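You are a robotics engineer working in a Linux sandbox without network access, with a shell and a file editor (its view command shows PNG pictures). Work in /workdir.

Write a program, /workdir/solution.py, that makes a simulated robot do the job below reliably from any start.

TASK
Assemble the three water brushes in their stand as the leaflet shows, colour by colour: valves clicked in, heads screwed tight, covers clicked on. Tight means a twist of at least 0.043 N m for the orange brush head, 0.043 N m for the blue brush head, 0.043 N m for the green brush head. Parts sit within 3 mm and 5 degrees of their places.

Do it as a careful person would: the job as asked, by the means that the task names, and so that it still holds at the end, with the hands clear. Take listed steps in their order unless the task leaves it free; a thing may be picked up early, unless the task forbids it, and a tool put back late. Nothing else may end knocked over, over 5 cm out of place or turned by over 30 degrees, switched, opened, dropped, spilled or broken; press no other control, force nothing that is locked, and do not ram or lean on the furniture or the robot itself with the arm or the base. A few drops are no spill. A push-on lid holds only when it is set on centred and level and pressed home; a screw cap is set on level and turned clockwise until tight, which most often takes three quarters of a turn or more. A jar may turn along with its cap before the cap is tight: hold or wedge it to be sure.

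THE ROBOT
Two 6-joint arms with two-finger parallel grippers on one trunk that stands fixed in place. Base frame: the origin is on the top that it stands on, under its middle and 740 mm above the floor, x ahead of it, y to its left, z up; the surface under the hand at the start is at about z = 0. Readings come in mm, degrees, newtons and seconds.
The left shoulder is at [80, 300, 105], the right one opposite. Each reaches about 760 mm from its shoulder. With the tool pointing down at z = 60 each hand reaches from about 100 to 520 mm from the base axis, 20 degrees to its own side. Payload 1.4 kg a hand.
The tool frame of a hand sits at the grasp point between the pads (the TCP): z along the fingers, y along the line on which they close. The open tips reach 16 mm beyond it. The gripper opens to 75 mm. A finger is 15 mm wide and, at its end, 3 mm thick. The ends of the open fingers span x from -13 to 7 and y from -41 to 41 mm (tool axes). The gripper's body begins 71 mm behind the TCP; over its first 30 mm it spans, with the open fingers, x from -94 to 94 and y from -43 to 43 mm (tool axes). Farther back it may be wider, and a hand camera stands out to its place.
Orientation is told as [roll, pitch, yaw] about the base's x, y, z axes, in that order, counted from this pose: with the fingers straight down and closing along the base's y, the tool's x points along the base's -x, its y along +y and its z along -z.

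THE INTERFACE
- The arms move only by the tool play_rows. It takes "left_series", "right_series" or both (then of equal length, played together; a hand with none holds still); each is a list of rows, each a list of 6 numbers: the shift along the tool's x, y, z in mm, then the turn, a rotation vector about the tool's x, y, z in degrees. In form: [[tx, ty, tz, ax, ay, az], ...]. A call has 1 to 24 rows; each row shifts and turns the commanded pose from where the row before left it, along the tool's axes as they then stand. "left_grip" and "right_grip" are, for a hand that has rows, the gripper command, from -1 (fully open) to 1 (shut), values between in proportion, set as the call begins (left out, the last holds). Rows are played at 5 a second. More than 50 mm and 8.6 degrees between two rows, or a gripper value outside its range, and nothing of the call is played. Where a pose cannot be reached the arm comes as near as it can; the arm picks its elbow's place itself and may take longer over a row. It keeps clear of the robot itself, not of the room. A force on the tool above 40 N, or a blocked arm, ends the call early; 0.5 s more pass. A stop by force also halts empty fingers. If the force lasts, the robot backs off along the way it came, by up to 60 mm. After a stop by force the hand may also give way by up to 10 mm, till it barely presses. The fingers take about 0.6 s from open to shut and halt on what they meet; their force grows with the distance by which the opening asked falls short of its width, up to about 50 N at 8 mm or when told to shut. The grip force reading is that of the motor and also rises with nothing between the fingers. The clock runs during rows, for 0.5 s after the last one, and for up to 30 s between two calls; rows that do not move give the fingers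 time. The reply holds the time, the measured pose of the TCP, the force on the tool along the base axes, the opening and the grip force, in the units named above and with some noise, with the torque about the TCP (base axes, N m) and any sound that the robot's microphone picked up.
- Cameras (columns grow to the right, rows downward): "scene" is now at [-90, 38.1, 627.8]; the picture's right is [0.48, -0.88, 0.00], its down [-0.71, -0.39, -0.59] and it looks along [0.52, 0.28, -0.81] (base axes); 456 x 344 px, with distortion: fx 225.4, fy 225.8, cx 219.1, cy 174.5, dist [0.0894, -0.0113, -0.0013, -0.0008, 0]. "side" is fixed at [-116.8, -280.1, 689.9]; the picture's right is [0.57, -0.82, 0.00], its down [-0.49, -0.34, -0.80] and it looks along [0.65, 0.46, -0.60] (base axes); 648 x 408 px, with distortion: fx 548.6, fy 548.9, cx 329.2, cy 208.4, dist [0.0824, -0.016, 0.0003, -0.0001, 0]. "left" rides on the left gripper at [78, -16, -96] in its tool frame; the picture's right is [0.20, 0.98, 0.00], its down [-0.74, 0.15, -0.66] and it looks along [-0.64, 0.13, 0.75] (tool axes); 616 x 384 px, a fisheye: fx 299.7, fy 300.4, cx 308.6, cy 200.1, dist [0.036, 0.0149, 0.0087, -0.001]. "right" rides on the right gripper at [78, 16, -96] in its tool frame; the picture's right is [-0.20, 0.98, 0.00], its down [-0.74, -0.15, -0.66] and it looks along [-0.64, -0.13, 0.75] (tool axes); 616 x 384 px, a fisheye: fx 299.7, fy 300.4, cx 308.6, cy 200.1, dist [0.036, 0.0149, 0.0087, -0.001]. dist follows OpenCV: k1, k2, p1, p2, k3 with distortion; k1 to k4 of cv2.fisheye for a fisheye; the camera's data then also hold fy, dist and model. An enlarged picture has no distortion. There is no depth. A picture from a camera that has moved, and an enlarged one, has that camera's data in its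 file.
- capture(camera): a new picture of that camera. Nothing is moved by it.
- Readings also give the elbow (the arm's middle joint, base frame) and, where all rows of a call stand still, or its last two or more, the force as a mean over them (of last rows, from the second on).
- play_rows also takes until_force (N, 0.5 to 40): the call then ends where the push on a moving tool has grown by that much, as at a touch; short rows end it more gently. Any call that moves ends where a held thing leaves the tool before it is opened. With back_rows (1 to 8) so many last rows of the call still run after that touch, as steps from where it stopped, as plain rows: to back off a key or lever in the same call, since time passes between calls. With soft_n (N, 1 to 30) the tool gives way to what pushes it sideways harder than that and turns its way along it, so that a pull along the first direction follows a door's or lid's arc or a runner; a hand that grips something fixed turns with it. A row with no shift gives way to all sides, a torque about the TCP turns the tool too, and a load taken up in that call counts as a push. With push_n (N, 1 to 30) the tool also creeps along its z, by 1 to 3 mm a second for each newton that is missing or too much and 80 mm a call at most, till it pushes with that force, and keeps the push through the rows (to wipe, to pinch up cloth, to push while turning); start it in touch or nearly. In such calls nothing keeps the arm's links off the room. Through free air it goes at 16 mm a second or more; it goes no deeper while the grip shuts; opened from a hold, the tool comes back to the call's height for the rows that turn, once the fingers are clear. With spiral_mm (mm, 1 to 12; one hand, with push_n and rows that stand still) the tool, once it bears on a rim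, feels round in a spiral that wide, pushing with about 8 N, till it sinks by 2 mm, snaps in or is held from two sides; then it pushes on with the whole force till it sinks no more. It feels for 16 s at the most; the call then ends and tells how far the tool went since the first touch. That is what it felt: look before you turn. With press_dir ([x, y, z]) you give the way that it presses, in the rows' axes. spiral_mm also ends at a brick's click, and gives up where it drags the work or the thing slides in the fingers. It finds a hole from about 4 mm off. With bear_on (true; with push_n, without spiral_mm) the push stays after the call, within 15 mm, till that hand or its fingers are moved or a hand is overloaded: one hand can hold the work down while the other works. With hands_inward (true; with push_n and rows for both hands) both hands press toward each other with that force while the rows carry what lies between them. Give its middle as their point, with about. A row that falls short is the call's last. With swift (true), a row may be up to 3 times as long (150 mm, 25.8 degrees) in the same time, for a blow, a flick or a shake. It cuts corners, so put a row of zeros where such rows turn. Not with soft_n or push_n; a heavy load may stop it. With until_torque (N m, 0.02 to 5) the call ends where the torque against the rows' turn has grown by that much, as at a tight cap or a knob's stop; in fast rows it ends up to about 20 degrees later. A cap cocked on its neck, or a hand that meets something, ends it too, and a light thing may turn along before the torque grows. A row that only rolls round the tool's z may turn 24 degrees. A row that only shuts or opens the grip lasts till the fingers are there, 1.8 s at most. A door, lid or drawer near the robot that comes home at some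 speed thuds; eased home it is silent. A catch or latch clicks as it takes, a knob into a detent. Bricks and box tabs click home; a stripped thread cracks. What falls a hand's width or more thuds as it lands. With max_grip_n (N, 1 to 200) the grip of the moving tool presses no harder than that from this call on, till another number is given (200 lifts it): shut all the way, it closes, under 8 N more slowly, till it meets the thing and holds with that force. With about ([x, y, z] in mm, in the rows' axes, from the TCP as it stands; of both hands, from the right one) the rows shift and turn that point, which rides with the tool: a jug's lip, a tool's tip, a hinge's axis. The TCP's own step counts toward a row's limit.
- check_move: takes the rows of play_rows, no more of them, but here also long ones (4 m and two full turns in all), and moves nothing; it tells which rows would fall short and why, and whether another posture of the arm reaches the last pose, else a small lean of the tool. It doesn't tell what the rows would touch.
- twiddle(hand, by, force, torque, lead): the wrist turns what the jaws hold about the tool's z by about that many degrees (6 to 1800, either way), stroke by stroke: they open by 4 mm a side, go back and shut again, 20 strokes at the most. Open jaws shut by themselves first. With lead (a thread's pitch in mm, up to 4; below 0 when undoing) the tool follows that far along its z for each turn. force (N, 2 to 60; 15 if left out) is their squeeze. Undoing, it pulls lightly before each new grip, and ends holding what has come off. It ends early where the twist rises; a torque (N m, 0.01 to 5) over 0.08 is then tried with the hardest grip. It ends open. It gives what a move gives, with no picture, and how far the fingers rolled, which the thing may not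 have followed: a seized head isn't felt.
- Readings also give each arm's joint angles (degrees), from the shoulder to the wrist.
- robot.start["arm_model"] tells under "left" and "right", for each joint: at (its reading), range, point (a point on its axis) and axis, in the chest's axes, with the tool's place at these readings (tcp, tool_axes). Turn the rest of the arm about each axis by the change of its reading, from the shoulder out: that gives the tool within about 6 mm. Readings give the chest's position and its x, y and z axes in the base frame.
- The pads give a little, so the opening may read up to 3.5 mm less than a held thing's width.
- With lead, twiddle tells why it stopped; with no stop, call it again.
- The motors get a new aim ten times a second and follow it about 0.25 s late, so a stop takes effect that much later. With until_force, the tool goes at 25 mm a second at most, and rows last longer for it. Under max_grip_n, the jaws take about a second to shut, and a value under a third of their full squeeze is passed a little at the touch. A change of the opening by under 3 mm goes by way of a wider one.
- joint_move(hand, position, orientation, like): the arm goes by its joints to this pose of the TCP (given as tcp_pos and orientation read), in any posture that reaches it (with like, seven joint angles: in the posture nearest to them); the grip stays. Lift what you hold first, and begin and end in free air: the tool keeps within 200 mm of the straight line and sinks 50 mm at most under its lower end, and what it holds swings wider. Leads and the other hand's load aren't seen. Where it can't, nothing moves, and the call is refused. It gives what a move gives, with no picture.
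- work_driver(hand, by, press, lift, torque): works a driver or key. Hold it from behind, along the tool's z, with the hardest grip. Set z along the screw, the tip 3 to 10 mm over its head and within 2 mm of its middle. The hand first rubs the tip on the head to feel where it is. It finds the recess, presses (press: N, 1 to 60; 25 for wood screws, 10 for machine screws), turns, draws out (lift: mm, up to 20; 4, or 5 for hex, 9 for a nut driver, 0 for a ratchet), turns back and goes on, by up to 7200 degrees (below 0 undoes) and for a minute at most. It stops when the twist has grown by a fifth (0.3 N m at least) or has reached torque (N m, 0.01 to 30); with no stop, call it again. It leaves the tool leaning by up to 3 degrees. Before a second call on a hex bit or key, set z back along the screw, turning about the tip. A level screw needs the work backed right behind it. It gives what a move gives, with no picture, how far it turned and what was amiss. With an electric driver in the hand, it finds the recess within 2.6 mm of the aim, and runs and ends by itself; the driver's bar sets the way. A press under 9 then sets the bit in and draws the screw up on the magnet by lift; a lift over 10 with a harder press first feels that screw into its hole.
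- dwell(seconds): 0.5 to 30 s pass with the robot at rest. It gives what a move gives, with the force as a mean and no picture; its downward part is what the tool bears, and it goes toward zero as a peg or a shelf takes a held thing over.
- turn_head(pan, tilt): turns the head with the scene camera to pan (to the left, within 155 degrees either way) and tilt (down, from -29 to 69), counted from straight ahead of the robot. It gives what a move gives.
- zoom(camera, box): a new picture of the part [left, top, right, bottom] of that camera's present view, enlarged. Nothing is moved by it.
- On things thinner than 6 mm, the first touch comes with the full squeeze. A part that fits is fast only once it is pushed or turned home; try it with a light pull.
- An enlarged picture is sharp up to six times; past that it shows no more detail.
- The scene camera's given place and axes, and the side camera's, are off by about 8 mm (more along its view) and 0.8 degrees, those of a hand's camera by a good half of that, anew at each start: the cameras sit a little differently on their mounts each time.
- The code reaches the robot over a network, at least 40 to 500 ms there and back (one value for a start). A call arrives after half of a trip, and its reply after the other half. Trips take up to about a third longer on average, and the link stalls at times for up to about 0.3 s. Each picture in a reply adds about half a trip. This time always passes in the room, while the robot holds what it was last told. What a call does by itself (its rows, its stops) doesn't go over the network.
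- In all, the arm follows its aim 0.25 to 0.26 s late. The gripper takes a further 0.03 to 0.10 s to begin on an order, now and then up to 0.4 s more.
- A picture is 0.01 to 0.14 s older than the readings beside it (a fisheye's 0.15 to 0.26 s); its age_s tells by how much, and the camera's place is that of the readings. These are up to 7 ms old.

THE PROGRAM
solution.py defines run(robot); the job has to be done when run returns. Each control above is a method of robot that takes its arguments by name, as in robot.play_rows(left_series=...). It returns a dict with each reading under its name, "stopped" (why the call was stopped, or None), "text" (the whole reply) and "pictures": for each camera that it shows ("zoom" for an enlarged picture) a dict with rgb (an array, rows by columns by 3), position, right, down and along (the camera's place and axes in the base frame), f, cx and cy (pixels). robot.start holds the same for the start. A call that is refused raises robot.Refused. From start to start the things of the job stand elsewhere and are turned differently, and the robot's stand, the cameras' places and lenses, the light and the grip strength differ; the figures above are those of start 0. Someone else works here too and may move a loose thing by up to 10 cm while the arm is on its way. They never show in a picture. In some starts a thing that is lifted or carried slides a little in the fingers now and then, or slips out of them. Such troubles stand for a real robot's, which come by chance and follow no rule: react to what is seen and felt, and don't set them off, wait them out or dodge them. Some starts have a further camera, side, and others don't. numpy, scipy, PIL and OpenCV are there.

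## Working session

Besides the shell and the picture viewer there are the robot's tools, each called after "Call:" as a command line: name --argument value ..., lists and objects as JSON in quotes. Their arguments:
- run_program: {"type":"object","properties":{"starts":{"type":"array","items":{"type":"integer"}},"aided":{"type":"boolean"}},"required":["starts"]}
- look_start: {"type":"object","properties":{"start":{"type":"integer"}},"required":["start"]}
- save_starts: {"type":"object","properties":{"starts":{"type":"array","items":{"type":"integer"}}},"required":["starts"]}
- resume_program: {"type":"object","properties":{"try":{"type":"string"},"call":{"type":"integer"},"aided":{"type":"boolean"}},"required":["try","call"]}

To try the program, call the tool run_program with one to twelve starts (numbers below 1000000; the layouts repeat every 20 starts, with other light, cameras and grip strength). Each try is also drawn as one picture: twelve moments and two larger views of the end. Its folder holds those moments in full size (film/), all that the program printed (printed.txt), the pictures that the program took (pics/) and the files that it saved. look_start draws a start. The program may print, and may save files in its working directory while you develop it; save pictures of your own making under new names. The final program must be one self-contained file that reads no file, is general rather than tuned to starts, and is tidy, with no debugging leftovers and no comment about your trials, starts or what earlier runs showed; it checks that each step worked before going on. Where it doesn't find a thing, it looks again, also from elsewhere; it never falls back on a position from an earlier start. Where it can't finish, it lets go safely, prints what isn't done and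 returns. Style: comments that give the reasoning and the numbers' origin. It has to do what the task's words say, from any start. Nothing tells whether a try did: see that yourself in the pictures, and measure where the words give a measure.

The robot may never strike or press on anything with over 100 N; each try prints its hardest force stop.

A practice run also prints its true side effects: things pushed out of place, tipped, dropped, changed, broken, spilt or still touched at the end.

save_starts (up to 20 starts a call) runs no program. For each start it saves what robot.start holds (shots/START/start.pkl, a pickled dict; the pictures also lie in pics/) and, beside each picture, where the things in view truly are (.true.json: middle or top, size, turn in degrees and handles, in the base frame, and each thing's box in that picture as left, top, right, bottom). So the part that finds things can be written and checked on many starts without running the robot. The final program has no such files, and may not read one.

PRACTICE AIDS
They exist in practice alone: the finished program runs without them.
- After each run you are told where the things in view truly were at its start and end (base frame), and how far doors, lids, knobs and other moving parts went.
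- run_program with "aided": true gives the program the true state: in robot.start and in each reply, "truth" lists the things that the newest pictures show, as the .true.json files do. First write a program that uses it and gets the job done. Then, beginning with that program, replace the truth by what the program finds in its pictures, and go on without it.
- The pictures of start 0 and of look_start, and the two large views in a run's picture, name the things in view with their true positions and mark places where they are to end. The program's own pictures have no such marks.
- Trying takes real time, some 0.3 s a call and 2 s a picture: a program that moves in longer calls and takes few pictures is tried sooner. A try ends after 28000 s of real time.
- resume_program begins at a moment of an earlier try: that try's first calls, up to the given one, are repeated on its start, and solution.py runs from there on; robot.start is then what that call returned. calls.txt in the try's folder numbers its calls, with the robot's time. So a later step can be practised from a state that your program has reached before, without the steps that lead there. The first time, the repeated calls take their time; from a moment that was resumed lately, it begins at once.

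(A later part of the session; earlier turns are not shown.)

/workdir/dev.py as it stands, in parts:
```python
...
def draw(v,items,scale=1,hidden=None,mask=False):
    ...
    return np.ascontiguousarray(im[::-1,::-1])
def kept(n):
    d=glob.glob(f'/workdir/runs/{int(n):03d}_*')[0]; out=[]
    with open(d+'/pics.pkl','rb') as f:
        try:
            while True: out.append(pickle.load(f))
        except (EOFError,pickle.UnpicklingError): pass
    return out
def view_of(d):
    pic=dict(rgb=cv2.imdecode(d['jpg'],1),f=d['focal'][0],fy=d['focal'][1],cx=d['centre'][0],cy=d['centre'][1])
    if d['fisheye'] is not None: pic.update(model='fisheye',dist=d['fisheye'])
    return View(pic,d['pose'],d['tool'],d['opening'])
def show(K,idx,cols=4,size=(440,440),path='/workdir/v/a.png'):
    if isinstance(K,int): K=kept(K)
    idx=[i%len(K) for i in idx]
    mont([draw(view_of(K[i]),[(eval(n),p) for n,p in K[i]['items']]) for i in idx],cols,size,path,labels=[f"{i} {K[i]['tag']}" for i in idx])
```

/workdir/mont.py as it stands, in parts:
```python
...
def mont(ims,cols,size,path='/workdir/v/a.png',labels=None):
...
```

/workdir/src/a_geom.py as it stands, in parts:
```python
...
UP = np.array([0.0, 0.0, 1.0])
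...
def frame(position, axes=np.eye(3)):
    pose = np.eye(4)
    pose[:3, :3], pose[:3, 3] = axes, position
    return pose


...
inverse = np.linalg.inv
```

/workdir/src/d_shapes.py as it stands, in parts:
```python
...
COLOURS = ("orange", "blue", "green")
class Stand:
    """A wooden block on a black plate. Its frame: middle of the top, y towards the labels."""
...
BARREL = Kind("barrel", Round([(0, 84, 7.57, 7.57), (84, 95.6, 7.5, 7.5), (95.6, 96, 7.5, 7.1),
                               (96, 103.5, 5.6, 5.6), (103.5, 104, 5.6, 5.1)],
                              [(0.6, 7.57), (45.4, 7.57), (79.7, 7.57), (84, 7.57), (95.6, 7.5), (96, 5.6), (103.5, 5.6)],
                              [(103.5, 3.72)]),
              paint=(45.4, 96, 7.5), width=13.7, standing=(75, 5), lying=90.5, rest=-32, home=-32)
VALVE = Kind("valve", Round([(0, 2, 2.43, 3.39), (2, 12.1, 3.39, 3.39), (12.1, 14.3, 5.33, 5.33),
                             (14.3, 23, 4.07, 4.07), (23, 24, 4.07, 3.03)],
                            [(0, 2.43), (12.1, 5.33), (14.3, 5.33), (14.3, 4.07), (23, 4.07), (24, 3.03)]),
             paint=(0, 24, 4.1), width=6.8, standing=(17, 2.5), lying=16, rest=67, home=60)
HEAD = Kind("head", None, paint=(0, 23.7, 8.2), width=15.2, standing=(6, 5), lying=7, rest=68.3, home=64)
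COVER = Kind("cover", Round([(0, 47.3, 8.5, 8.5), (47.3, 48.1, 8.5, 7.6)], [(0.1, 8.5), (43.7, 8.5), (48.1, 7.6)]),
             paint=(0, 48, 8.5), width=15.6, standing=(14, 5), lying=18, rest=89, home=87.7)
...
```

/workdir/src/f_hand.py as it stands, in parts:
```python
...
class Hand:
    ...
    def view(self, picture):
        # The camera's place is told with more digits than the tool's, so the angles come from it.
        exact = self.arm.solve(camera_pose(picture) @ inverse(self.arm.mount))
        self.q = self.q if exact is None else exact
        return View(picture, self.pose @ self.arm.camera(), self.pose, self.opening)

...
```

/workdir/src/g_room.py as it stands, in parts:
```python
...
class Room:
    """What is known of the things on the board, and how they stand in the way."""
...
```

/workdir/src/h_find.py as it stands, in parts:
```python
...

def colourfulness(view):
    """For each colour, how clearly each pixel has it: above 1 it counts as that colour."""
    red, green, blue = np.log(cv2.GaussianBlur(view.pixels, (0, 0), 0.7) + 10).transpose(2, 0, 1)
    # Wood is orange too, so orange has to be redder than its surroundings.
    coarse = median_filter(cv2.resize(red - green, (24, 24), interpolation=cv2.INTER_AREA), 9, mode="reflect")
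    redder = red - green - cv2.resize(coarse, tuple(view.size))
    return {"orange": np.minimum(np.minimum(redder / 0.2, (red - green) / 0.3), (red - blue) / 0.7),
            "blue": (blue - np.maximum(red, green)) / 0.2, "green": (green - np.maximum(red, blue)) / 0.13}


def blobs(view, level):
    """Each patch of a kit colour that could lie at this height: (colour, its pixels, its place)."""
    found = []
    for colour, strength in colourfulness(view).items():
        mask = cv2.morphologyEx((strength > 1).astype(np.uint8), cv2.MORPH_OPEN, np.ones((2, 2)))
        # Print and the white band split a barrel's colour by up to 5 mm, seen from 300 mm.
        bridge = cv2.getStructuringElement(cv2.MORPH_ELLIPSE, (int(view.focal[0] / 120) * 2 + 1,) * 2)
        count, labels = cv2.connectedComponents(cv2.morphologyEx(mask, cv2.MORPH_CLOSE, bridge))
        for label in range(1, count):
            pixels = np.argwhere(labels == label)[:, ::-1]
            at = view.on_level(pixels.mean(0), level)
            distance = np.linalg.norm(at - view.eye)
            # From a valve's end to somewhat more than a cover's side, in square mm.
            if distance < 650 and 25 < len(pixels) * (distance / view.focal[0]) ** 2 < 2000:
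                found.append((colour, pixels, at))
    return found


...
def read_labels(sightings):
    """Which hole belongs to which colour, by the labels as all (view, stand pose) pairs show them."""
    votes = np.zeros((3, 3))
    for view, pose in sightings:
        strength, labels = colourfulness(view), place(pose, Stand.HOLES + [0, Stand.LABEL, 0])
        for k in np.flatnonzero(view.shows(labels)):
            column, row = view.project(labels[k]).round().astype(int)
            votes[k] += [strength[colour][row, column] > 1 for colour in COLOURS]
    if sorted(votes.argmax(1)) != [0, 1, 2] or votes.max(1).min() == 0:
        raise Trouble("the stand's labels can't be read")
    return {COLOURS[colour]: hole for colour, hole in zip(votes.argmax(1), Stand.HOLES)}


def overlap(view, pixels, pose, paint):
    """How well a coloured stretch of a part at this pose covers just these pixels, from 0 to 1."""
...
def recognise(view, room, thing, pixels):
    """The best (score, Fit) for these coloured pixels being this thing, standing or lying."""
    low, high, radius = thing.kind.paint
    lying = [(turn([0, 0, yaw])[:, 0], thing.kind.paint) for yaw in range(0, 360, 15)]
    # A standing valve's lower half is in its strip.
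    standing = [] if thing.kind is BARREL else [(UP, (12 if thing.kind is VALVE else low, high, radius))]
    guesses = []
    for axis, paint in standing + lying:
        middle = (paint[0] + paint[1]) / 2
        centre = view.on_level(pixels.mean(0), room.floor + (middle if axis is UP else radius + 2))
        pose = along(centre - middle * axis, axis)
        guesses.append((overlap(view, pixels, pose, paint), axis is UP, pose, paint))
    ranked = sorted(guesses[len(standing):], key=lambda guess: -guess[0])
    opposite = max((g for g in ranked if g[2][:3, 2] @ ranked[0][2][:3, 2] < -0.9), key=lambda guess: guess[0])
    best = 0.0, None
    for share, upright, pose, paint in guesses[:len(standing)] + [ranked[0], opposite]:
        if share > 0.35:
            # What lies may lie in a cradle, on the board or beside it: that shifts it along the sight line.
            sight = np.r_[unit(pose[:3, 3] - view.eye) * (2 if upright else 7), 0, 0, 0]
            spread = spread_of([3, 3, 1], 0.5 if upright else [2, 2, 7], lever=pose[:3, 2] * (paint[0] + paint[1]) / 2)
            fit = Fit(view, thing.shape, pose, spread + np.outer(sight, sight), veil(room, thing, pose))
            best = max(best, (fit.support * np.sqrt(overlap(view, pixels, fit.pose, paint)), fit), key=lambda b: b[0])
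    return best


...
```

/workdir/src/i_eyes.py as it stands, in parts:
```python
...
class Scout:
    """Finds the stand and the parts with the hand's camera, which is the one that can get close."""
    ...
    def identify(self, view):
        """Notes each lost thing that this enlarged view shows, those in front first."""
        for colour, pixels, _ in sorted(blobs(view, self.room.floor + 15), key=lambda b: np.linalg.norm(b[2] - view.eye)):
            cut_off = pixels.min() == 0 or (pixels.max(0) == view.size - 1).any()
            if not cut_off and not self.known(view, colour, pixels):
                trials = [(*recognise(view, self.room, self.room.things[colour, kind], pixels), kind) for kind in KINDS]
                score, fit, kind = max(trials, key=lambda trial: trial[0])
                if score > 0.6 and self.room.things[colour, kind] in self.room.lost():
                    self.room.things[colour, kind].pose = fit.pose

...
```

Call:
run_program --starts '[0,16,14,3]'

```text
start 0: the program ran to its end; ended at 137 s after 48 calls; force stops 0; side effects: none; picture: runs/040_start0/film.png
truly, at the start (base frame, mm): orange brush barrel middle [721.0, 189.0, 22.0], turned 90.0 degrees; blue brush barrel middle [721.0, 129.0, 22.0], turned 90.0 degrees; green brush barrel middle [721.0, 249.0, 22.0], turned 90.0 degrees; orange brush valve middle [335.0, 130.0, 22.0], turned 180.0 degrees; orange brush head middle [270.0, 250.0, 39.0], turned 180.0 degrees; orange bristle cover middle [205.0, 190.0, 33.0], turned 180.0 degrees; blue brush valve middle [335.0, 250.0, 22.0], turned 180.0 degrees; blue brush head middle [270.0, 190.0, 40.0], turned 180.0 degrees; blue bristle cover middle [205.0, 130.0, 33.0], turned 180.0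 degrees; green brush valve middle [335.0, 190.0, 22.0], turned 180.0 degrees; green brush head middle [270.0, 130.0, 42.0], turned 180.0 degrees; green bristle cover middle [205.0, 250.0, 33.0], turned 180.0 degrees; water brush stand middle [485.0, 180.0, 29.0], turned 180.0 degrees; brush project board middle [485.0, 160.0, 12.0], turned 180.0 degrees; water brush leaflet middle [538.0, -149.0, 133.0], turned 178.0 degrees
truly, at the end (base frame, mm): orange brush barrel middle [721.0, 189.0, 22.0], turned 90.0 degrees; blue brush barrel middle [721.0, 129.0, 22.0], turned 90.0 degrees; green brush barrel middle [721.0, 249.0, 22.0], turned 90.0 degrees; orange brush valve middle [335.0, 130.0, 22.0], turned 180.0 degrees; orange brush head middle [270.0, 250.0, 39.0], turned 180.0 degrees; orange bristle cover middle [205.0, 190.0, 33.0], turned 180.0 degrees; blue brush valve middle [335.0, 250.0, 22.0], turned 180.0 degrees; blue brush head middle [270.0, 190.0, 40.0], turned 180.0 degrees; blue bristle cover middle [205.0, 130.0, 33.0], turned 180.0 degrees; green brush valve middle [335.0, 190.0, 22.0], turned 180.0 degrees; green brush head middle [270.0, 130.0, 42.0], turned 180.0 degrees; green bristle cover middle [205.0, 250.0, 33.0], turned 180.0 degrees; water brush stand middle [485.0, 180.0, 29.0], turned 180.0 degrees; brush project board middle [485.0, 160.0, 12.0], turned 180.0 degrees; water brush leaflet middle [538.0, -149.0, 133.0], turned 178.0 degrees

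start 16: the program ran to its end; ended at 260 s after 103 calls; force stops 0; side effects: none; picture: runs/040_start16/film.png
truly, at the start (base frame, mm): orange brush barrel middle [721.0, 189.0, 22.0], turned 90.0 degrees; blue brush barrel middle [721.0, 129.0, 22.0], turned 90.0 degrees; green brush barrel middle [721.0, 249.0, 22.0], turned 90.0 degrees; orange brush valve middle [335.0, 130.0, 22.0], turned 180.0 degrees; orange brush head middle [270.0, 250.0, 39.0], turned 180.0 degrees; orange bristle cover middle [205.0, 190.0, 33.0], turned 180.0 degrees; blue brush valve middle [335.0, 250.0, 22.0], turned 180.0 degrees; blue brush head middle [270.0, 190.0, 40.0], turned 180.0 degrees; blue bristle cover middle [205.0, 130.0, 33.0], turned 180.0 degrees; green brush valve middle [335.0, 190.0, 22.0], turned 180.0 degrees; green brush head middle [270.0, 130.0, 42.0], turned 180.0 degrees; green bristle cover middle [205.0, 250.0, 33.0], turned 180.0 degrees; water brush stand middle [485.0, 180.0, 29.0], turned 180.0 degrees; brush project board middle [485.0, 160.0, 12.0], turned 180.0 degrees; water brush leaflet middle [561.0, -148.0, 133.0], turned -175.0 degrees
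truly, at the end (base frame, mm): orange brush barrel middle [721.0, 189.0, 22.0], turned 90.0 degrees; blue brush barrel middle [721.0, 129.0, 22.0], turned 90.0 degrees; green brush barrel middle [721.0, 249.0, 22.0], turned 90.0 degrees; orange brush valve middle [335.0, 130.0, 22.0], turned 180.0 degrees; orange brush head middle [270.0, 250.0, 39.0], turned 180.0 degrees; orange bristle cover middle [205.0, 190.0, 33.0], turned 180.0 degrees; blue brush head middle [270.0, 190.0, 40.0], turned 180.0 degrees; blue bristle cover middle [205.0, 130.0, 33.0], turned 180.0 degrees; green brush valve middle [335.0, 190.0, 22.0], turned 180.0 degrees; green brush head middle [270.0, 130.0, 42.0], turned 180.0 degrees; green bristle cover middle [205.0, 250.0, 33.0], turned 180.0 degrees; water brush stand middle [485.0, 180.0, 29.0], turned 180.0 degrees; brush project board middle [485.0, 160.0, 12.0], turned 180.0 degrees; water brush leaflet middle [561.0, -148.0, 133.0], turned -175.0 degrees

start 14: the program ran to its end; ended at 179 s after 62 calls; force stops 0; side effects: none; picture: runs/040_start14/film.png
truly, at the start (base frame, mm): orange brush barrel middle [721.0, 189.0, 22.0], turned 90.0 degrees; blue brush barrel middle [721.0, 129.0, 22.0], turned 90.0 degrees; green brush barrel middle [721.0, 249.0, 22.0], turned 90.0 degrees; orange brush valve middle [335.0, 130.0, 22.0], turned 180.0 degrees; orange brush head middle [270.0, 250.0, 39.0], turned 180.0 degrees; orange bristle cover middle [205.0, 190.0, 33.0], turned 180.0 degrees; blue brush valve middle [335.0, 250.0, 22.0], turned 180.0 degrees; blue brush head middle [270.0, 190.0, 40.0], turned 180.0 degrees; blue bristle cover middle [205.0, 130.0, 33.0], turned 180.0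 degrees; green brush valve middle [335.0, 190.0, 22.0], turned 180.0 degrees; green brush head middle [270.0, 130.0, 42.0], turned 180.0 degrees; green bristle cover middle [205.0, 250.0, 33.0], turned 180.0 degrees; water brush leaflet middle [408.0, -147.0, 133.0], turned 174.0 degrees; water brush stand middle [485.0, 180.0, 29.0], turned 180.0 degrees; brush project board middle [485.0, 160.0, 12.0], turned 180.0 degrees
truly, at the end (base frame, mm): orange brush barrel middle [721.0, 189.0, 22.0], turned 90.0 degrees; blue brush barrel middle [721.0, 129.0, 22.0], turned 90.0 degrees; green brush barrel middle [721.0, 249.0, 22.0], turned 90.0 degrees; orange brush valve middle [335.0, 130.0, 22.0], turned 180.0 degrees; orange brush head middle [270.0, 250.0, 39.0], turned 180.0 degrees; orange bristle cover middle [205.0, 190.0, 33.0], turned 180.0 degrees; blue brush valve middle [335.0, 250.0, 22.0], turned 180.0 degrees; blue brush head middle [270.0, 190.0, 40.0], turned 180.0 degrees; blue bristle cover middle [205.0, 130.0, 33.0], turned 180.0 degrees; green brush valve middle [335.0, 190.0, 22.0], turned 180.0 degrees; green brush head middle [270.0, 130.0, 42.0], turned 180.0 degrees; green bristle cover middle [205.0, 250.0, 33.0], turned 180.0 degrees; water brush leaflet middle [408.0, -147.0, 133.0], turned 174.0 degrees; water brush stand middle [485.0, 180.0, 29.0], turned 180.0 degrees; brush project board middle [485.0, 160.0, 12.0], turned 180.0 degrees

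start 3: the program ran to its end; ended at 175 s after 54 calls; force stops 0; side effects: none; picture: runs/040_start3/film.png
truly, at the start (base frame, mm): orange brush barrel middle [721.0, 189.0, 22.0], turned 90.0 degrees; blue brush barrel middle [721.0, 129.0, 22.0], turned 90.0 degrees; green brush barrel middle [721.0, 249.0, 22.0], turned 90.0 degrees; orange brush valve middle [335.0, 130.0, 22.0], turned 180.0 degrees; orange brush head middle [270.0, 250.0, 39.0], turned 180.0 degrees; orange bristle cover middle [205.0, 190.0, 33.0], turned 180.0 degrees; blue brush valve middle [335.0, 250.0, 22.0], turned 180.0 degrees; blue brush head middle [270.0, 190.0, 40.0], turned 180.0 degrees; blue bristle cover middle [205.0, 130.0, 33.0], turned 180.0 degrees; green brush valve middle [335.0, 190.0, 22.0], turned 180.0 degrees; green brush head middle [270.0, 130.0, 42.0], turned 180.0 degrees; green bristle cover middle [205.0, 250.0, 33.0], turned 180.0 degrees; water brush stand middle [485.0, 180.0, 29.0], turned 180.0 degrees; water brush leaflet middle [380.0, -130.0, 133.0], turned -175.0 degrees; brush project board middle [485.0, 160.0, 12.0], turned 180.0 degrees
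truly, at the end (base frame, mm): orange brush barrel middle [721.0, 189.0, 22.0], turned 90.0 degrees; blue brush barrel middle [721.0, 129.0, 22.0], turned 90.0 degrees; green brush barrel middle [721.0, 249.0, 22.0], turned 90.0 degrees; orange brush valve middle [335.0, 130.0, 22.0], turned 180.0 degrees; orange brush head middle [270.0, 250.0, 39.0], turned 180.0 degrees; orange bristle cover middle [205.0, 190.0, 33.0], turned 180.0 degrees; blue brush valve middle [335.0, 250.0, 22.0], turned 180.0 degrees; blue brush head middle [270.0, 190.0, 40.0], turned 180.0 degrees; blue bristle cover middle [205.0, 130.0, 33.0], turned 180.0 degrees; green brush valve middle [335.0, 190.0, 22.0], turned 180.0 degrees; green brush head middle [270.0, 130.0, 42.0], turned 180.0 degrees; green bristle cover middle [205.0, 250.0, 33.0], turned 180.0 degrees; water brush leaflet middle [380.0, -130.0, 133.0], turned -175.0 degrees; water brush stand middle [485.0, 180.0, 29.0], turned 180.0 degrees; brush project board middle [485.0, 160.0, 12.0], turned 180.0 degrees
```

```bash
cd /workdir && python - <<'E'
p='dev.py'; s=open(p).read()
s=s.replace('''def kept(n):
    d=glob.glob(f'/workdir/runs/{int(n):03d}_*')[0]''','''def kept(n,st='*'):
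    d=glob.glob(f'/workdir/runs/{int(n):03d}_start{st}')[0]''').replace("if isinstance(K,int): K=kept(K)","if isinstance(K,tuple): K=kept(*K)")
open(p,'w').write(s)
E
for s in 0 16 14 3; do echo == $s; grep -E -A1 "^(CAL)" runs/040_start$s/log.txt | cut -c1-150; grep -E "^(THING|END|FLIP)" runs/040_start$s/log.txt | sed 's/array//g;s/THING//' | tr -s ' ' | paste - - ; done; du -sh runs/040*
```

```text
== 0
CAL [-0.   -0.04 -0.59  1.12  0.08 -2.91  0.02  0.14  3.03  0.91 -4.88 -0.22 -0.14 -0.21] [481.54 181.07  46.75] {'green': array([-65.,   0.,   0.]), 
   . 29 91.6  [479.6 209.3 167.3] lead [ 0. -0.  0.] F [-0.9, -0.2, -0.5] g 74.9 
 orange barrel (([774.5, 188.2, 22.1]), ([-1. , 0.01, 0.01]))	 blue barrel (([773. , 128.9, 23.3]), ([-1. , 0.02, 0.01]))
 green barrel (([771.8, 250.5, 22.1]), ([-1. , -0.01, 0.03]))	 orange valve (([333.9, 129.7, 8.3]), ([0., 0., 1.]))
 blue valve (([334.9, 250.3, 8.8]), ([0., 0., 1.]))	 green valve (([333.7, 190.3, 8.2]), ([ 0., -0., 1.]))
 orange head (([268. , 250.8, 8.3]), ([0., 0., 1.]))	 blue head (([266.9, 190.3, 7. ]), ([-0., 0., 1.]))
 green head (([266.8, 129.3, 6.6]), ([-0., -0., 1.]))	 orange cover (([709.2, 192.5, -7.6]), ([ 1. , 0. , -0.04]))
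 blue cover (([201.6, 129.4, 7.5]), ([ 0.01, -0. , 1. ]))	 green cover (([202.1, 250.6, 8.3]), ([ 0.01, -0. , 1. ]))
END [24] 30.426462487	
== 16
CAL [-0.   -0.24 -0.41  1.25 -0.39  0.87  0.02  0.12 -7.98  2.29  1.95  0.19  0.27 -0.01] [479.49 177.72  47.83] {'green': array([-65.,   0.,   0.]), 
   . 29 86.7  [480.  203.2 179.6] lead [0. 1. 0.] F [-1.2, 0.1, -0.3] g 75.0 
 orange barrel None	 blue barrel (([773.8, 131.6, 23.4]), ([-1. , 0.02, 0.01]))
 green barrel (([772. , 251.4, 22.1]), ([-1. , -0.01, 0.02]))	 orange valve (([333.7, 129.4, 8.5]), ([0., 0., 1.]))
 blue valve (([334.9, 250. , 8.2]), ([0., 0., 1.]))	 green valve (([333.5, 190. , 8.2]), ([0., 0., 1.]))
 orange head (([269.3, 250.1, 8.4]), ([ 0., -0., 1.]))	 blue head (([266.9, 189.9, 7.1]), ([-0., 0., 1.]))
 green head (([267. , 129.2, 7.2]), ([-0., 0., 1.]))	 orange cover (([201.2, 190.1, 7.4]), ([ 0.01, -0. , 1. ]))
 blue cover (([201.2, 129.1, 7.4]), ([0., 0., 1.]))	 green cover (([201. , 251.3, 7.1]), ([ 0. , -0.01, 1. ]))
END [66] 101.364195563	
== 14
CAL [-0.   -0.1  -0.22  0.06  0.23  2.03  0.03  0.14 -3.67 -2.71  3.35 -0.21 -0.54 -0.43] [483.86 179.5   44.95] {'green': array([-65.,   0.,   0.]), 
   . 29 86.2  [437.4 259.4 211.1] lead [-0.  0.  0.] F [-1.6, -0.8, -1.0] g 74.9 
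 orange barrel (([773.6, 190.6, 21.9]), ([-1. , -0.01, 0.02]))	 blue barrel (([774.1, 130.4, 21.5]), ([-1. , -0.01, 0.02]))
 green barrel (([773.9, 249.1, 20.2]), ([-1. , -0. , 0.02]))	 orange valve (([334.1, 129.1, 8.2]), ([0., 0., 1.]))
 blue valve (([334.4, 250.3, 8.4]), ([-0., -0., 1.]))	 green valve (([334.7, 189.2, 7.9]), ([ 0., -0., 1.]))
 orange head (([269.3, 249.9, 9. ]), ([0.01, 0. , 1. ]))	 blue head (([271.5, 188.3, 7.2]), ([0., 0., 1.]))
 green head (([268.1, 128.9, 7.5]), ([-0., 0., 1.]))	 orange cover (([205.7, 189.5, 9.6]), ([0. , 0.01, 1. ]))
 blue cover (([202.1, 129.1, 7.6]), ([-0., -0., 1.]))	 green cover (([206., 250., 11.]), ([-0. , 0.01, 1. ]))
END [36] 71.135984405	
== 3
CAL [-0.   -0.23 -0.35  0.66 -0.49 -1.52  0.03  0.14  1.46 -0.26 -0.63 -0.17  0.18 -0.42] [480.33 178.95  46.98] {'green': array([-65.,   0.,   0.]), 
   . 29 90.5  [478.3 209.9 175.6] lead [ 0.  2. -3.] F [2.4, 0.7, 1.7] g 75.1 
 orange barrel (([774.6, 191.2, 21.7]), ([-1. , 0.01, 0.01]))	 blue barrel (([773.8, 131.5, 22.5]), ([-1. , 0.02, 0.01]))
 green barrel (([772.3, 250. , 21. ]), ([-1. , -0. , 0.02]))	 orange valve (([333.2, 129.6, 8.4]), ([0., 0., 1.]))
 blue valve (([334.8, 250.6, 8.6]), ([0., 0., 1.]))	 green valve (([333.1, 190.3, 8.2]), ([0., 0., 1.]))
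 orange head (([267. , 251. , 7.7]), ([0., 0., 1.]))	 blue head (([266.4, 190.2, 7.1]), ([-0., 0., 1.]))
 green head (([266.2, 129.4, 7. ]), ([-0., 0., 1.]))	 orange cover (([710.3, 191.4, -10.3]), ([ 1. , -0. , -0.03]))
 blue cover (([201.1, 129.4, 8.1]), ([0.01, 0. , 1. ]))	 green cover (([201.6, 250.8, 8.4]), ([ 0.01, -0. , 1. ]))
END [29] 64.039115963	
15M	runs/040_start0
25M	runs/040_start14
35M	runs/040_start16
18M	runs/040_start3
```

```bash
cd /workdir && grep -n -B3 "recognise COVER.shape 0... at \[7" runs/040_start0/log.txt runs/040_start3/log.txt | cut -c1-170; cat > t13.py <<'E'
from dev import *
def mk(v):
    m=v.rgb//3
    for c,col in zip(COLOURS,((255,128,0),(60,60,255),(0,255,0))): m[colourfulness(v)[c]>1]=col
    return np.ascontiguousarray(m[::-1,::-1,::-1])
import sys
ims=[];L=[]
for run,st,i in eval(sys.argv[1]):
    K=kept(run,st); v=view_of(K[i]); ims+=[draw(v,[(eval(n),p) for n,p in K[i]['items']]),mk(v)]; L+=[f"{st} {i} {K[i]['tag']}",'']
mont(ims,4,(440,440),labels=L)
E
grep -E "^pic|recognise" runs/040_start16/log.txt | cut -c1-100 | sed -n 10,60p
```

```text
runs/040_start0/log.txt-60-pic 10 go_and_see
runs/040_start0/log.txt-61-pic 11 find_parts
runs/040_start0/log.txt-62-   fit recognise BARREL.shape 0.88 at [770.3 191.3  18.2] axis [-1.   -0.    0.02] moved [-15.3   0.4   1.9]
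runs/040_start0/log.txt:63:   fit recognise COVER.shape 0.85 at [705.8 193.3  -9.8] axis [ 1.    0.   -0.04] moved [ 15.7   2.4 -27.1]
runs/040_start0/log.txt:64:   fit recognise COVER.shape 0.80 at [756.  193.3  -9.4] axis [-1.    0.   -0.04] moved [ 17.9   2.4 -26.7]
runs/040_start0/log.txt-65-   fit recognise BARREL.shape 0.94 at [768.5 251.2  19.9] axis [-1.   -0.01  0.03] moved [-16.7  -1.3   3.6]
runs/040_start0/log.txt:66:   fit recognise COVER.shape 0.77 at [708.7 259.1  -6.7] axis [ 1.   -0.01  0.03] moved [ 19.    6.8 -24. ]
runs/040_start0/log.txt:67:   fit recognise COVER.shape 0.81 at [752.3 258.6  -5.2] axis [-1.    0.01 -0.02] moved [ 14.6   6.4 -22.4]
--
runs/040_start0/log.txt-96-pic 23 find_parts
runs/040_start0/log.txt-97-   fit recognise BARREL.shape 0.87 at [771.  188.9  19.8] axis [-1.    0.01  0.01] moved [-5.1  1.8  3.6]
runs/040_start0/log.txt-98-   fit recognise COVER.shape 0.74 at [694.7 176.4  -2.7] axis [1.   0.03 0.07] moved [ 14.  -11.3 -19.9]
runs/040_start0/log.txt:99:   fit recognise COVER.shape 0.81 at [744.3 175.8  -2.9] axis [-1.    0.03  0.03] moved [ 15.5 -11.9 -20.2]
runs/040_start0/log.txt-100-   fit recognise BARREL.shape 0.84 at [769.5 129.6  21.1] axis [-1.    0.02  0.01] moved [-7.4  5.   4.8]
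runs/040_start0/log.txt-101-   fit recognise COVER.shape 0.75 at [698.6 112.4   0.8] axis [ 1.   -0.05 -0.04] moved [ 17.2 -13.  -16.4]
runs/040_start0/log.txt:102:   fit recognise COVER.shape 0.76 at [742.5 110.3  -1.2] axis [-1.    0.04  0.04] moved [ 13.  -15.2 -18.4]
--
runs/040_start3/log.txt-60-pic 10 go_and_see
runs/040_start3/log.txt-61-pic 11 find_parts
runs/040_start3/log.txt-62-   fit recognise BARREL.shape 0.72 at [772.1 187.9  14.3] axis [-1.   -0.    0.07] moved [-11.5   0.2  -2.1]
runs/040_start3/log.txt:63:   fit recognise COVER.shape 0.80 at [705.6 189.5 -12.3] axis [ 1.   -0.   -0.03] moved [ 17.5   1.8 -29.8]
runs/040_start3/log.txt:64:   fit recognise COVER.shape 0.71 at [755.2 189.3 -10.7] axis [-1.    0.01 -0.04] moved [ 19.    1.6 -28.2]
runs/040_start3/log.txt-65-   fit recognise BARREL.shape 0.95 at [767.9 247.8  18.9] axis [-1.   -0.    0.02] moved [-7.8 -1.3  2.5]
runs/040_start3/log.txt:66:   fit recognise COVER.shape 0.84 at [701.7 255.2  -6.6] axis [ 1.    0.01 -0.05] moved [ 21.4   6.3 -24.1]
runs/040_start3/log.txt:67:   fit recognise COVER.shape 0.81 at [751.2 255.1  -7.3] axis [-1.    0.01 -0.  ] moved [ 22.9   6.2 -24.8]
--
runs/040_start3/log.txt-109-pic 27 go_and_see
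runs/040_start3/log.txt-110-pic 28 find_parts
runs/040_start3/log.txt-111-   fit recognise BARREL.shape 0.86 at [770.  189.1  19.6] axis [-1.    0.01  0.01] moved [-4.5  1.8  3.2]
runs/040_start3/log.txt:112:   fit recognise COVER.shape 0.78 at [742.9 176.5  -3.4] axis [-1.    0.02  0.03] moved [ 15.8 -11.3 -20.9]
runs/040_start3/log.txt-113-   fit recognise BARREL.shape 0.87 at [769.  129.4  20.5] axis [-1.    0.02  0.01] moved [-6.4  4.3  4. ]
runs/040_start3/log.txt-114-   fit recognise COVER.shape 0.77 at [683.8 112.   -0.7] axis [ 1.   -0.01 -0.01] moved [  3.8 -13.9 -18.2]
runs/040_start3/log.txt:115:   fit recognise COVER.shape 0.79 at [740.7 111.5  -1. ] axis [-1.    0.05  0.05] moved [ 12.7 -14.5 -18.5]
pic 9 go_and_see
pic 10 go_and_see
pic 11 find_parts
   fit recognise BARREL.shape 0.93 at [766.6 248.8  21. ] axis [-1.   -0.01  0.02] moved [-16.8  -1.
   fit recognise COVER.shape 0.86 at [701.1 256.   -5.1] axis [ 1.    0.01 -0.05] moved [ 13.2   6.4
   fit recognise COVER.shape 0.77 at [739.2 250.8  11.7] axis [-1.    0.01 -0.03] moved [ 3.4  1.2 -
pic 12 find_parts
pic 13 find_parts
   fit recognise VALVE.shape 0.96 at [328.  187.9   7.1] axis [0. 0. 1.] moved [-0.8  0.  -0.8]
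   fit recognise VALVE.shape 0.89 at [328.1 127.3   7.3] axis [0. 0. 1.] moved [-3.9 -0.5 -0.5]
   fit recognise HEADS['green'] 0.99 at [261.4 127.2   6.1] axis [-0.  0.  1.] moved [-3.6 -1.  -1.8
pic 14 find_parts
   fit recognise HEADS['blue'] 0.98 at [261.4 187.9   6. ] axis [-0.  0.  1.] moved [-3.6  0.3 -1.9]
   fit recognise COVER.shape 0.89 at [195.7 188.1   6.3] axis [ 0.01 -0.    1.  ] moved [ 2.2  0.  -
   fit recognise COVER.shape 0.83 at [195.6 127.2   6.3] axis [0. 0. 1.] moved [ 2.8  0.1 -1.6]
   fit recognise COVER.shape 0.80 at [195.5 249.3   5.9] axis [ 0.   -0.01  1.  ] moved [ 2.2 -0.1 -
pic 15 find_parts
pic 16 go_and_see
pic 17 find_parts
pic 18 find_parts
pic 19 find_parts
   fit recognise VALVE.shape 0.92 at [329.4 247.9   7. ] axis [0. 0. 1.] moved [ 0.3  0.3 -0.8]
   fit recognise HEADS['orange'] 0.84 at [263.9 248.    7.2] axis [ 0. -0.  1.] moved [-2.4  1.1 -0.
pic 20 go_and_see
pic 21 find_parts
pic 22 find_parts
pic 23 find_parts
pic 24 find_parts
   fit recognise VALVE.shape 0.74 at [ 406.9 -169.5   10.5] axis [ 0. -0.  1.] moved [  3.1 -11.8   
   fit recognise VALVE.shape 0.72 at [ 412.7 -177.7   15.4] axis [ 0.08 -1.   -0.01] moved [-2.9 -8.
pic 25 go_and_see
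pic 26 find_parts
   fit recognise BARREL.shape 0.89 at [768.2 129.   22.3] axis [-1.    0.02  0.01] moved [-7.3  5.3 
   fit recognise COVER.shape 0.72 at [690.7 112.    1.8] axis [1.   0.03 0.04] moved [ 10.6 -12.6 -1
   fit recognise COVER.shape 0.75 at [740.8 110.1  -0.3] axis [-1.    0.04  0.04] moved [ 12.7 -14.5
pic 27 find_parts
pic 28 find_parts
pic 29 find_parts
pic 30 find_parts
pic 31 find_parts
pic 32 find_parts
pic 33 go_and_see
pic 34 find_parts
pic 35 find_parts
pic 36 find_parts
pic 37 go_and_see
pic 38 find_parts
   fit recognise VALVE.shape 0.71 at [633.6 -84.9   7.7] axis [0. 0. 1.] moved [ 1.3  2.8 -0.1]
   fit recognise HEADS['orange'] 0.71 at [636.9 -88.1  17.1] axis [ 0.64 -0.77 -0.01] moved [ 2.6  0
pic 39 find_parts
   fit recognise VALVE.shape 0.77 at [ 465.9 -169.1   17.2] axis [-0.6   0.8   0.01] moved [  4.4 -1
```

```bash
cd /workdir && python t13.py "[(40,0,10),(40,0,11),(40,3,11),(40,16,10),(40,16,11),(40,16,26),(40,16,14),(40,16,24)]"
```

```text
(no output)
```

View /workdir/v/a.png

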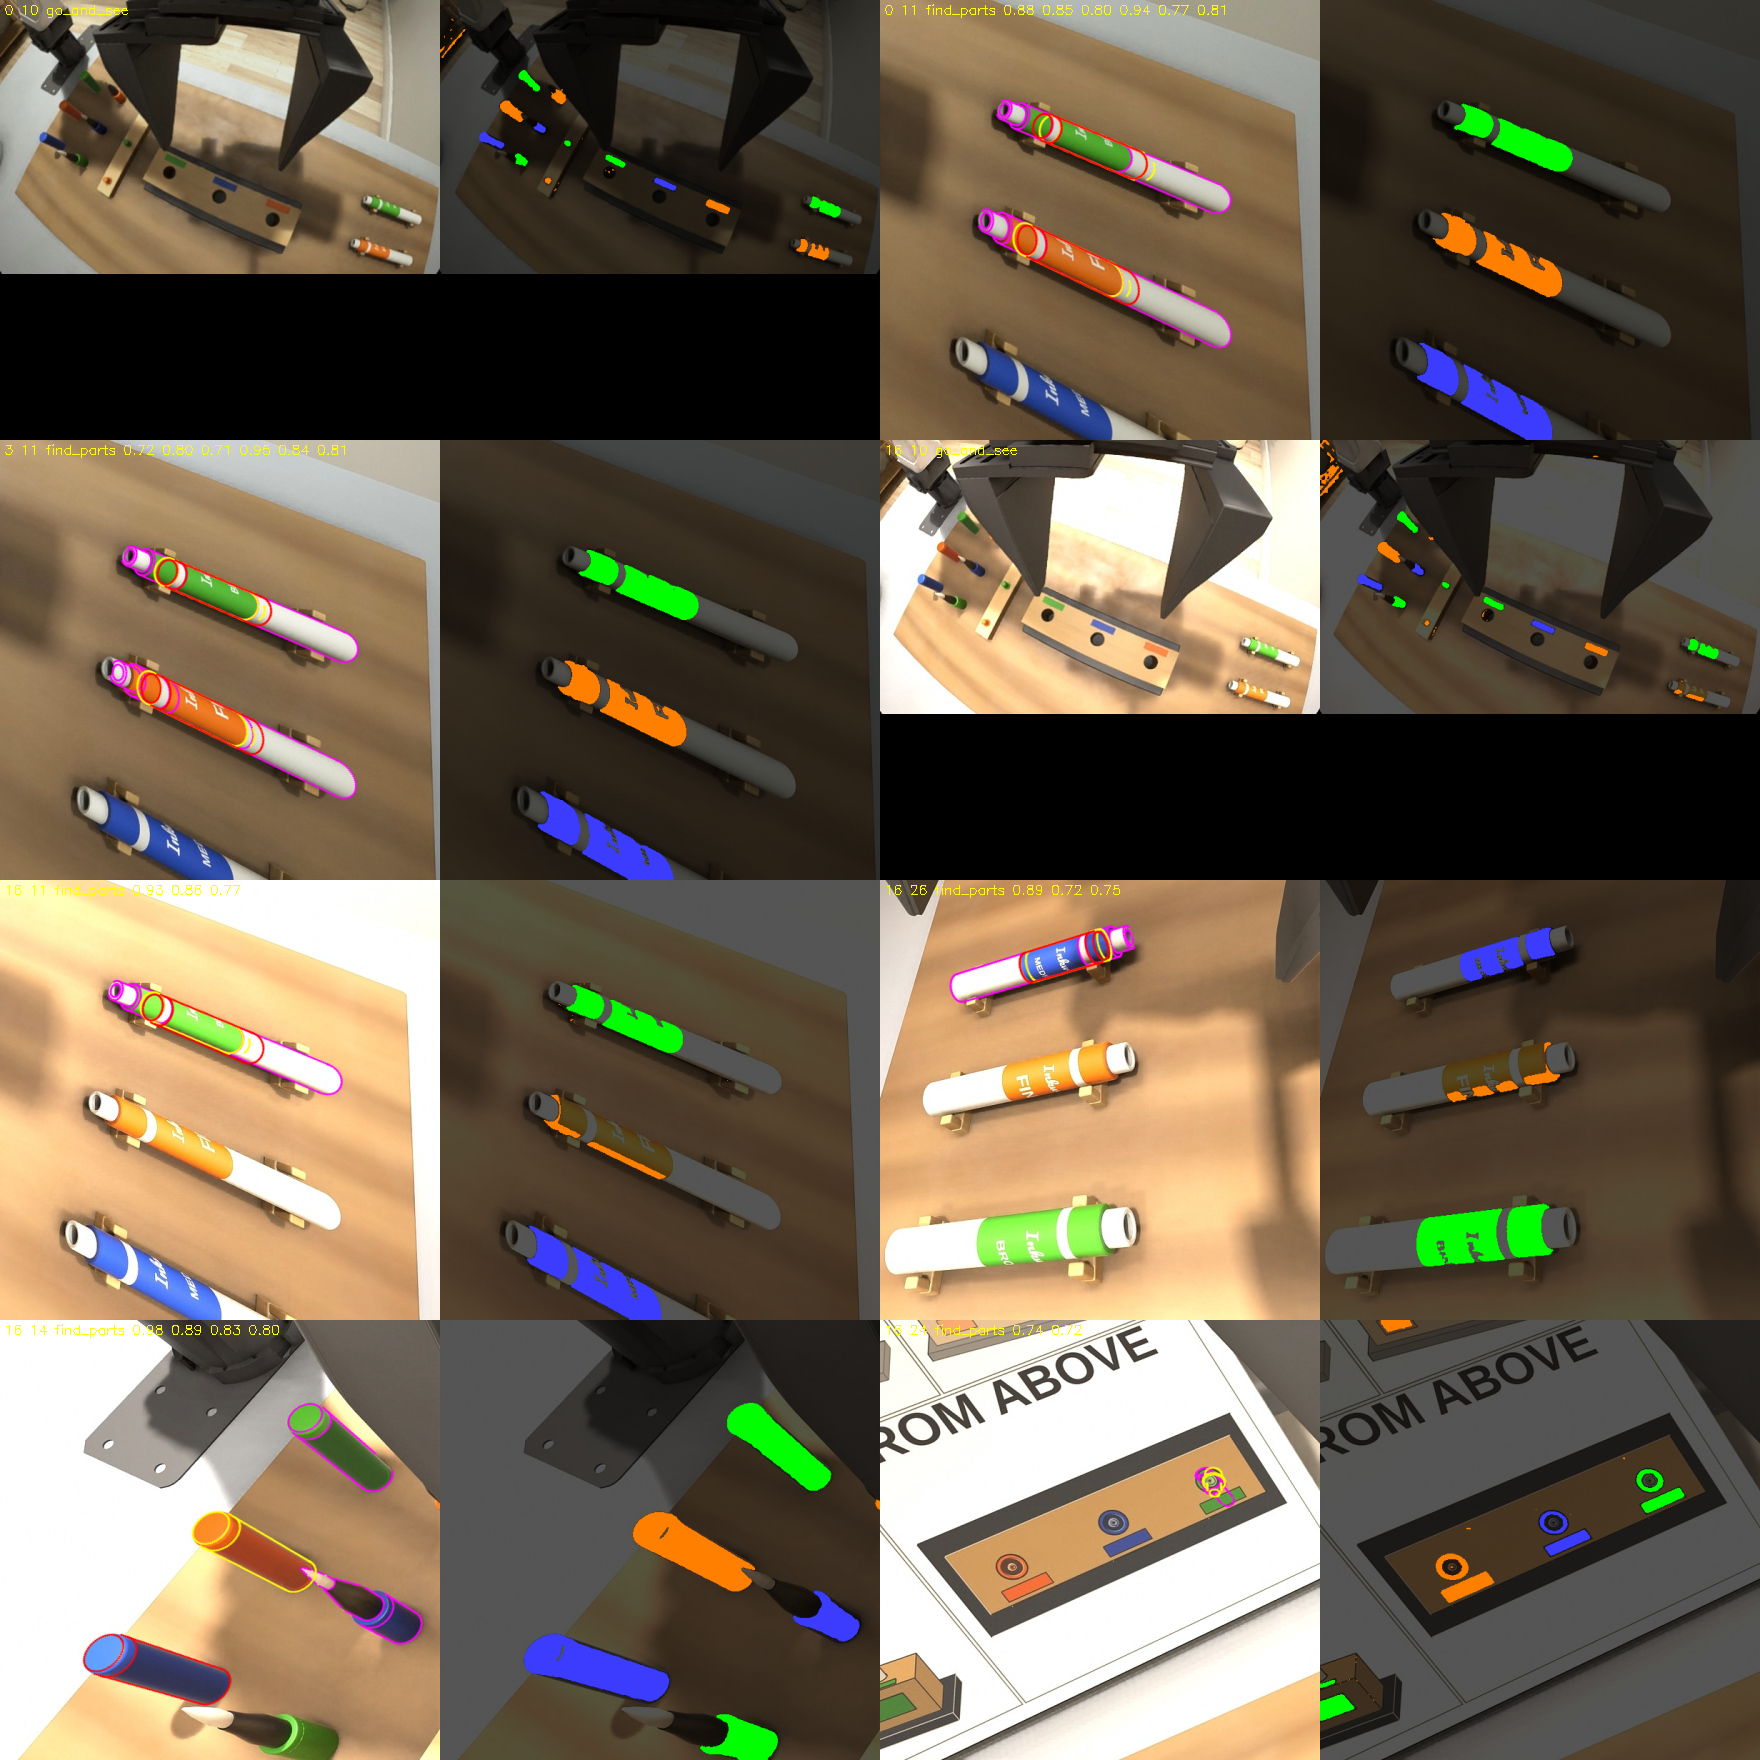

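```bash
cd /workdir && python - <<'E'
p='src/h_find.py'; s=open(p).read()
a=s.index('    red, green, blue ='); b=s.index('def blobs')
s=s[:a]+'''    red, green, blue = np.log(cv2.GaussianBlur(view.pixels, (0, 0), 0.7) + 10).transpose(2, 0, 1)

    def beyond_surroundings(ratio):
        coarse = median_filter(cv2.resize(ratio, (24, 24), interpolation=cv2.INTER_AREA), 9, mode="reflect")
        return ratio - cv2.resize(coarse, tuple(view.size))

    # Wood is orange too, so orange has to be redder than its surroundings, or, where bright
    # light has clipped the red, far less blue.
    redder = (beyond_surroundings(red - green) > 0.2) & (red - green > 0.3) & (red - blue > 0.7)
    purer = (beyond_surroundings(red - blue) > 0.4) & (red - green > 0.15) & (red - blue > 1.15)
    return {"orange": redder | purer, "blue": blue - np.maximum(red, green) > 0.2,
            "green": green - np.maximum(red, blue) > 0.13}


'''+s[b:]
s=s.replace('def colourfulness(view):\n    """For each colour, how clearly each pixel has it: above 1 it counts as that colour."""','def colour_masks(view):\n    """For each colour of the kit, the pixels that have it. Ratios of channels don\'t change with the light."""')
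s=s.replace('''    for colour, strength in colourfulness(view).items():
        mask = cv2.morphologyEx((strength > 1).astype(np.uint8)''','''    for colour, mask in colour_masks(view).items():
        mask = cv2.morphologyEx(mask.astype(np.uint8)''')
s=s.replace('strength, labels = colourfulness(view)','masks, labels = colour_masks(view)').replace('strength[colour][row, column] > 1','masks[colour][row, column]')
s=s.replace('''            # From a valve's end to somewhat more than a cover's side, in square mm.
            if distance < 650 and 25''','''            # From a valve's end to twice a cover's side, in square mm. The right half of the table
            # is left out: the leaflet there shows drawings of the same things.
            if distance < 650 and at[1] > -10 and 25''')
s=s.replace('''            best = max(best, (fit.support * np.sqrt(overlap(view, pixels, fit.pose, paint)), fit), key=lambda b: b[0])
    return best''','''            best = max(best, (fit.support * np.sqrt(overlap(view, pixels, fit.pose, paint)), fit), key=lambda b: b[0])
    return best''')
s=s.replace("(middle if axis is UP else radius + 2)","(middle if axis is UP else radius + 3)").replace("if share > 0.35:","if share > 0.42:")
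s=s.replace("(2 if upright else 7)","(2 if upright else 6)")
open(p,'w').write(s)
p='src/i_eyes.py'; s=open(p).read()
s=s.replace('''                score, fit, kind = max(trials, key=lambda trial: trial[0])
''','''                # A barrel's coloured stretch would pass for a cover, but never a cover for a whole barrel.
                score, fit, kind = max(trials, key=lambda trial: trial[0] * (1.3 if trial[2] is BARREL else 1))
''')
open(p,'w').write(s)
E
sed -i 's/colourfulness(v)\[c\]>1/colour_masks(v)[c]/' t13.py
cat > t14.py <<'E'
from dev import *
import sys,time,cProfile,pstats
TR={BARREL:dict(blue=(773,129),orange=(773,189),green=(773,249)),VALVE:dict(orange=(335,130),green=(335,190),blue=(335,250)),
    HEAD:dict(green=(270,130),blue=(270,190),orange=(270,250)),COVER:dict(blue=(205,130),orange=(205,190),green=(205,250))}
def main():
  for run,st in eval(sys.argv[1]):
    K=kept(run,st); out=[]
    for i,d in enumerate(K):
        if not d['tag'].startswith('find_parts'): continue
        room=Room(); room.stand=d['stand']; room.holes=dict(zip(('green','blue','orange'),Stand.HOLES)); W=frame([485,180,49])@inverse(room.stand)
        class H: arm=None
        sc=Scout(H,room); v=view_of(d); sc.identify(v)
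        for t in room.things.values():
            if t.pose is not None:
                e=np.linalg.norm((W@t.pose)[:2,3]-TR[t.kind][t.colour]); out.append(f"{i}:{t.colour[0]}{t.kind.name[0]}{e:.0f}"+('!!!' if e>8 else ''))
    print(st,' '.join(out))
if len(sys.argv)>2:
    cProfile.run('main()','/tmp/prof'); pstats.Stats('/tmp/prof').sort_stats('tottime').print_stats(12)
else: main()
E
python t14.py "[(40,0),(40,3),(40,14),(40,16)]" p | cut -c1-400
```

```text
0 11:ob2 11:gb2 12:ov1 12:gv1 12:gh3 13:bh3 13:oc6 13:bc3 13:gc3 14:gv2 14:oh2 14:bh3 14:gc3 16:oc1 16:bc1 18:bv0 18:gv0 18:oh1 21:oc1 21:bc2 21:gc1 23:ob2 23:bb0 23:gb2
3 11:gb1 12:ov2 12:gv2 12:gh4 13:bh4 13:oc3 13:bc4 13:gc3 14:gv2 14:oh3 14:bh4 14:gc4 17:oc1 17:bc1 18:bv1 18:gv0 18:oh1 20:bh3 20:oc2 20:bc3 20:gc1 28:ob3 28:bb3 28:gb3
14 11:gb1 13:ov1 13:gh2 14:bc3 17:bv1 22:bc2 23:bv0 23:oh1 24:gv1 24:oh1 24:gh2 25:oh1 27:bh2 27:oc1 27:bc1 27:gc1 35:ob2 35:bb2 35:gb1
16 11:gb3 12:gb1 13:ov1 13:gv1 13:gh3 14:bh3 14:oc4 14:bc4 14:gc4 15:gv2 15:bh3 15:gc4 19:bv0 19:oh1 26:bb3 26:gb3 34:bb2 34:gb3 35:oh1 41:ob2 41:bb2 41:gb2 47:gb2 48:gb2 56:gv1
Wed Dec 23 10:45:20 2026    /tmp/prof

         18800728 function calls (18800726 primitive calls) in 99.425 seconds

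   Ordered by: internal time
   List reduced from 276 to 12 due to restriction <12>

   ncalls  tottime  percall  cumtime  percall filename:lineno(function)
    18109   14.491    0.001   14.491    0.001 {remap}
      768   11.725    0.015   71.299    0.093 /workdir/src/c_view.py:156(search)
     3910   10.047    0.003   10.047    0.003 {GaussianBlur}
    10253    9.296    0.001    9.296    0.001 {built-in method numpy._core._multiarray_umath.c_einsum}
  2471765    7.618    0.000    7.618    0.000 /workdir/src/c_view.py:175(<genexpr>)
   324840    4.599    0.000    4.599    0.000 {method 'reduce' of 'numpy.ufunc' objects}
   235045    3.684    0.000    3.684    0.000 {method 'astype' of 'numpy.ndarray' objects}
    11995    2.367    0.000    5.362    0.000 /workdir/src/d_shapes.py:76(blocks)
     3684    2.175    0.001   39.055    0.011 /workdir/src/c_view.py:72(match)
     6666    1.994    0.000    4.415    0.001 /workdir/src/c_view.py:60(shows)
    19875    1.983    0.000    3.798    0.000 /workdir/src/h_find.py:68(overlap)
     2885    1.697    0.001    4.513    0.002 /workdir/src/c_view.py:86(edges)
```

```bash
cd /workdir && python t13.py "[(40,14,11),(40,14,13),(40,14,14),(40,14,22),(40,16,11),(40,16,26),(40,14,17),(40,14,12)]"
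```

```text
(no output)
```

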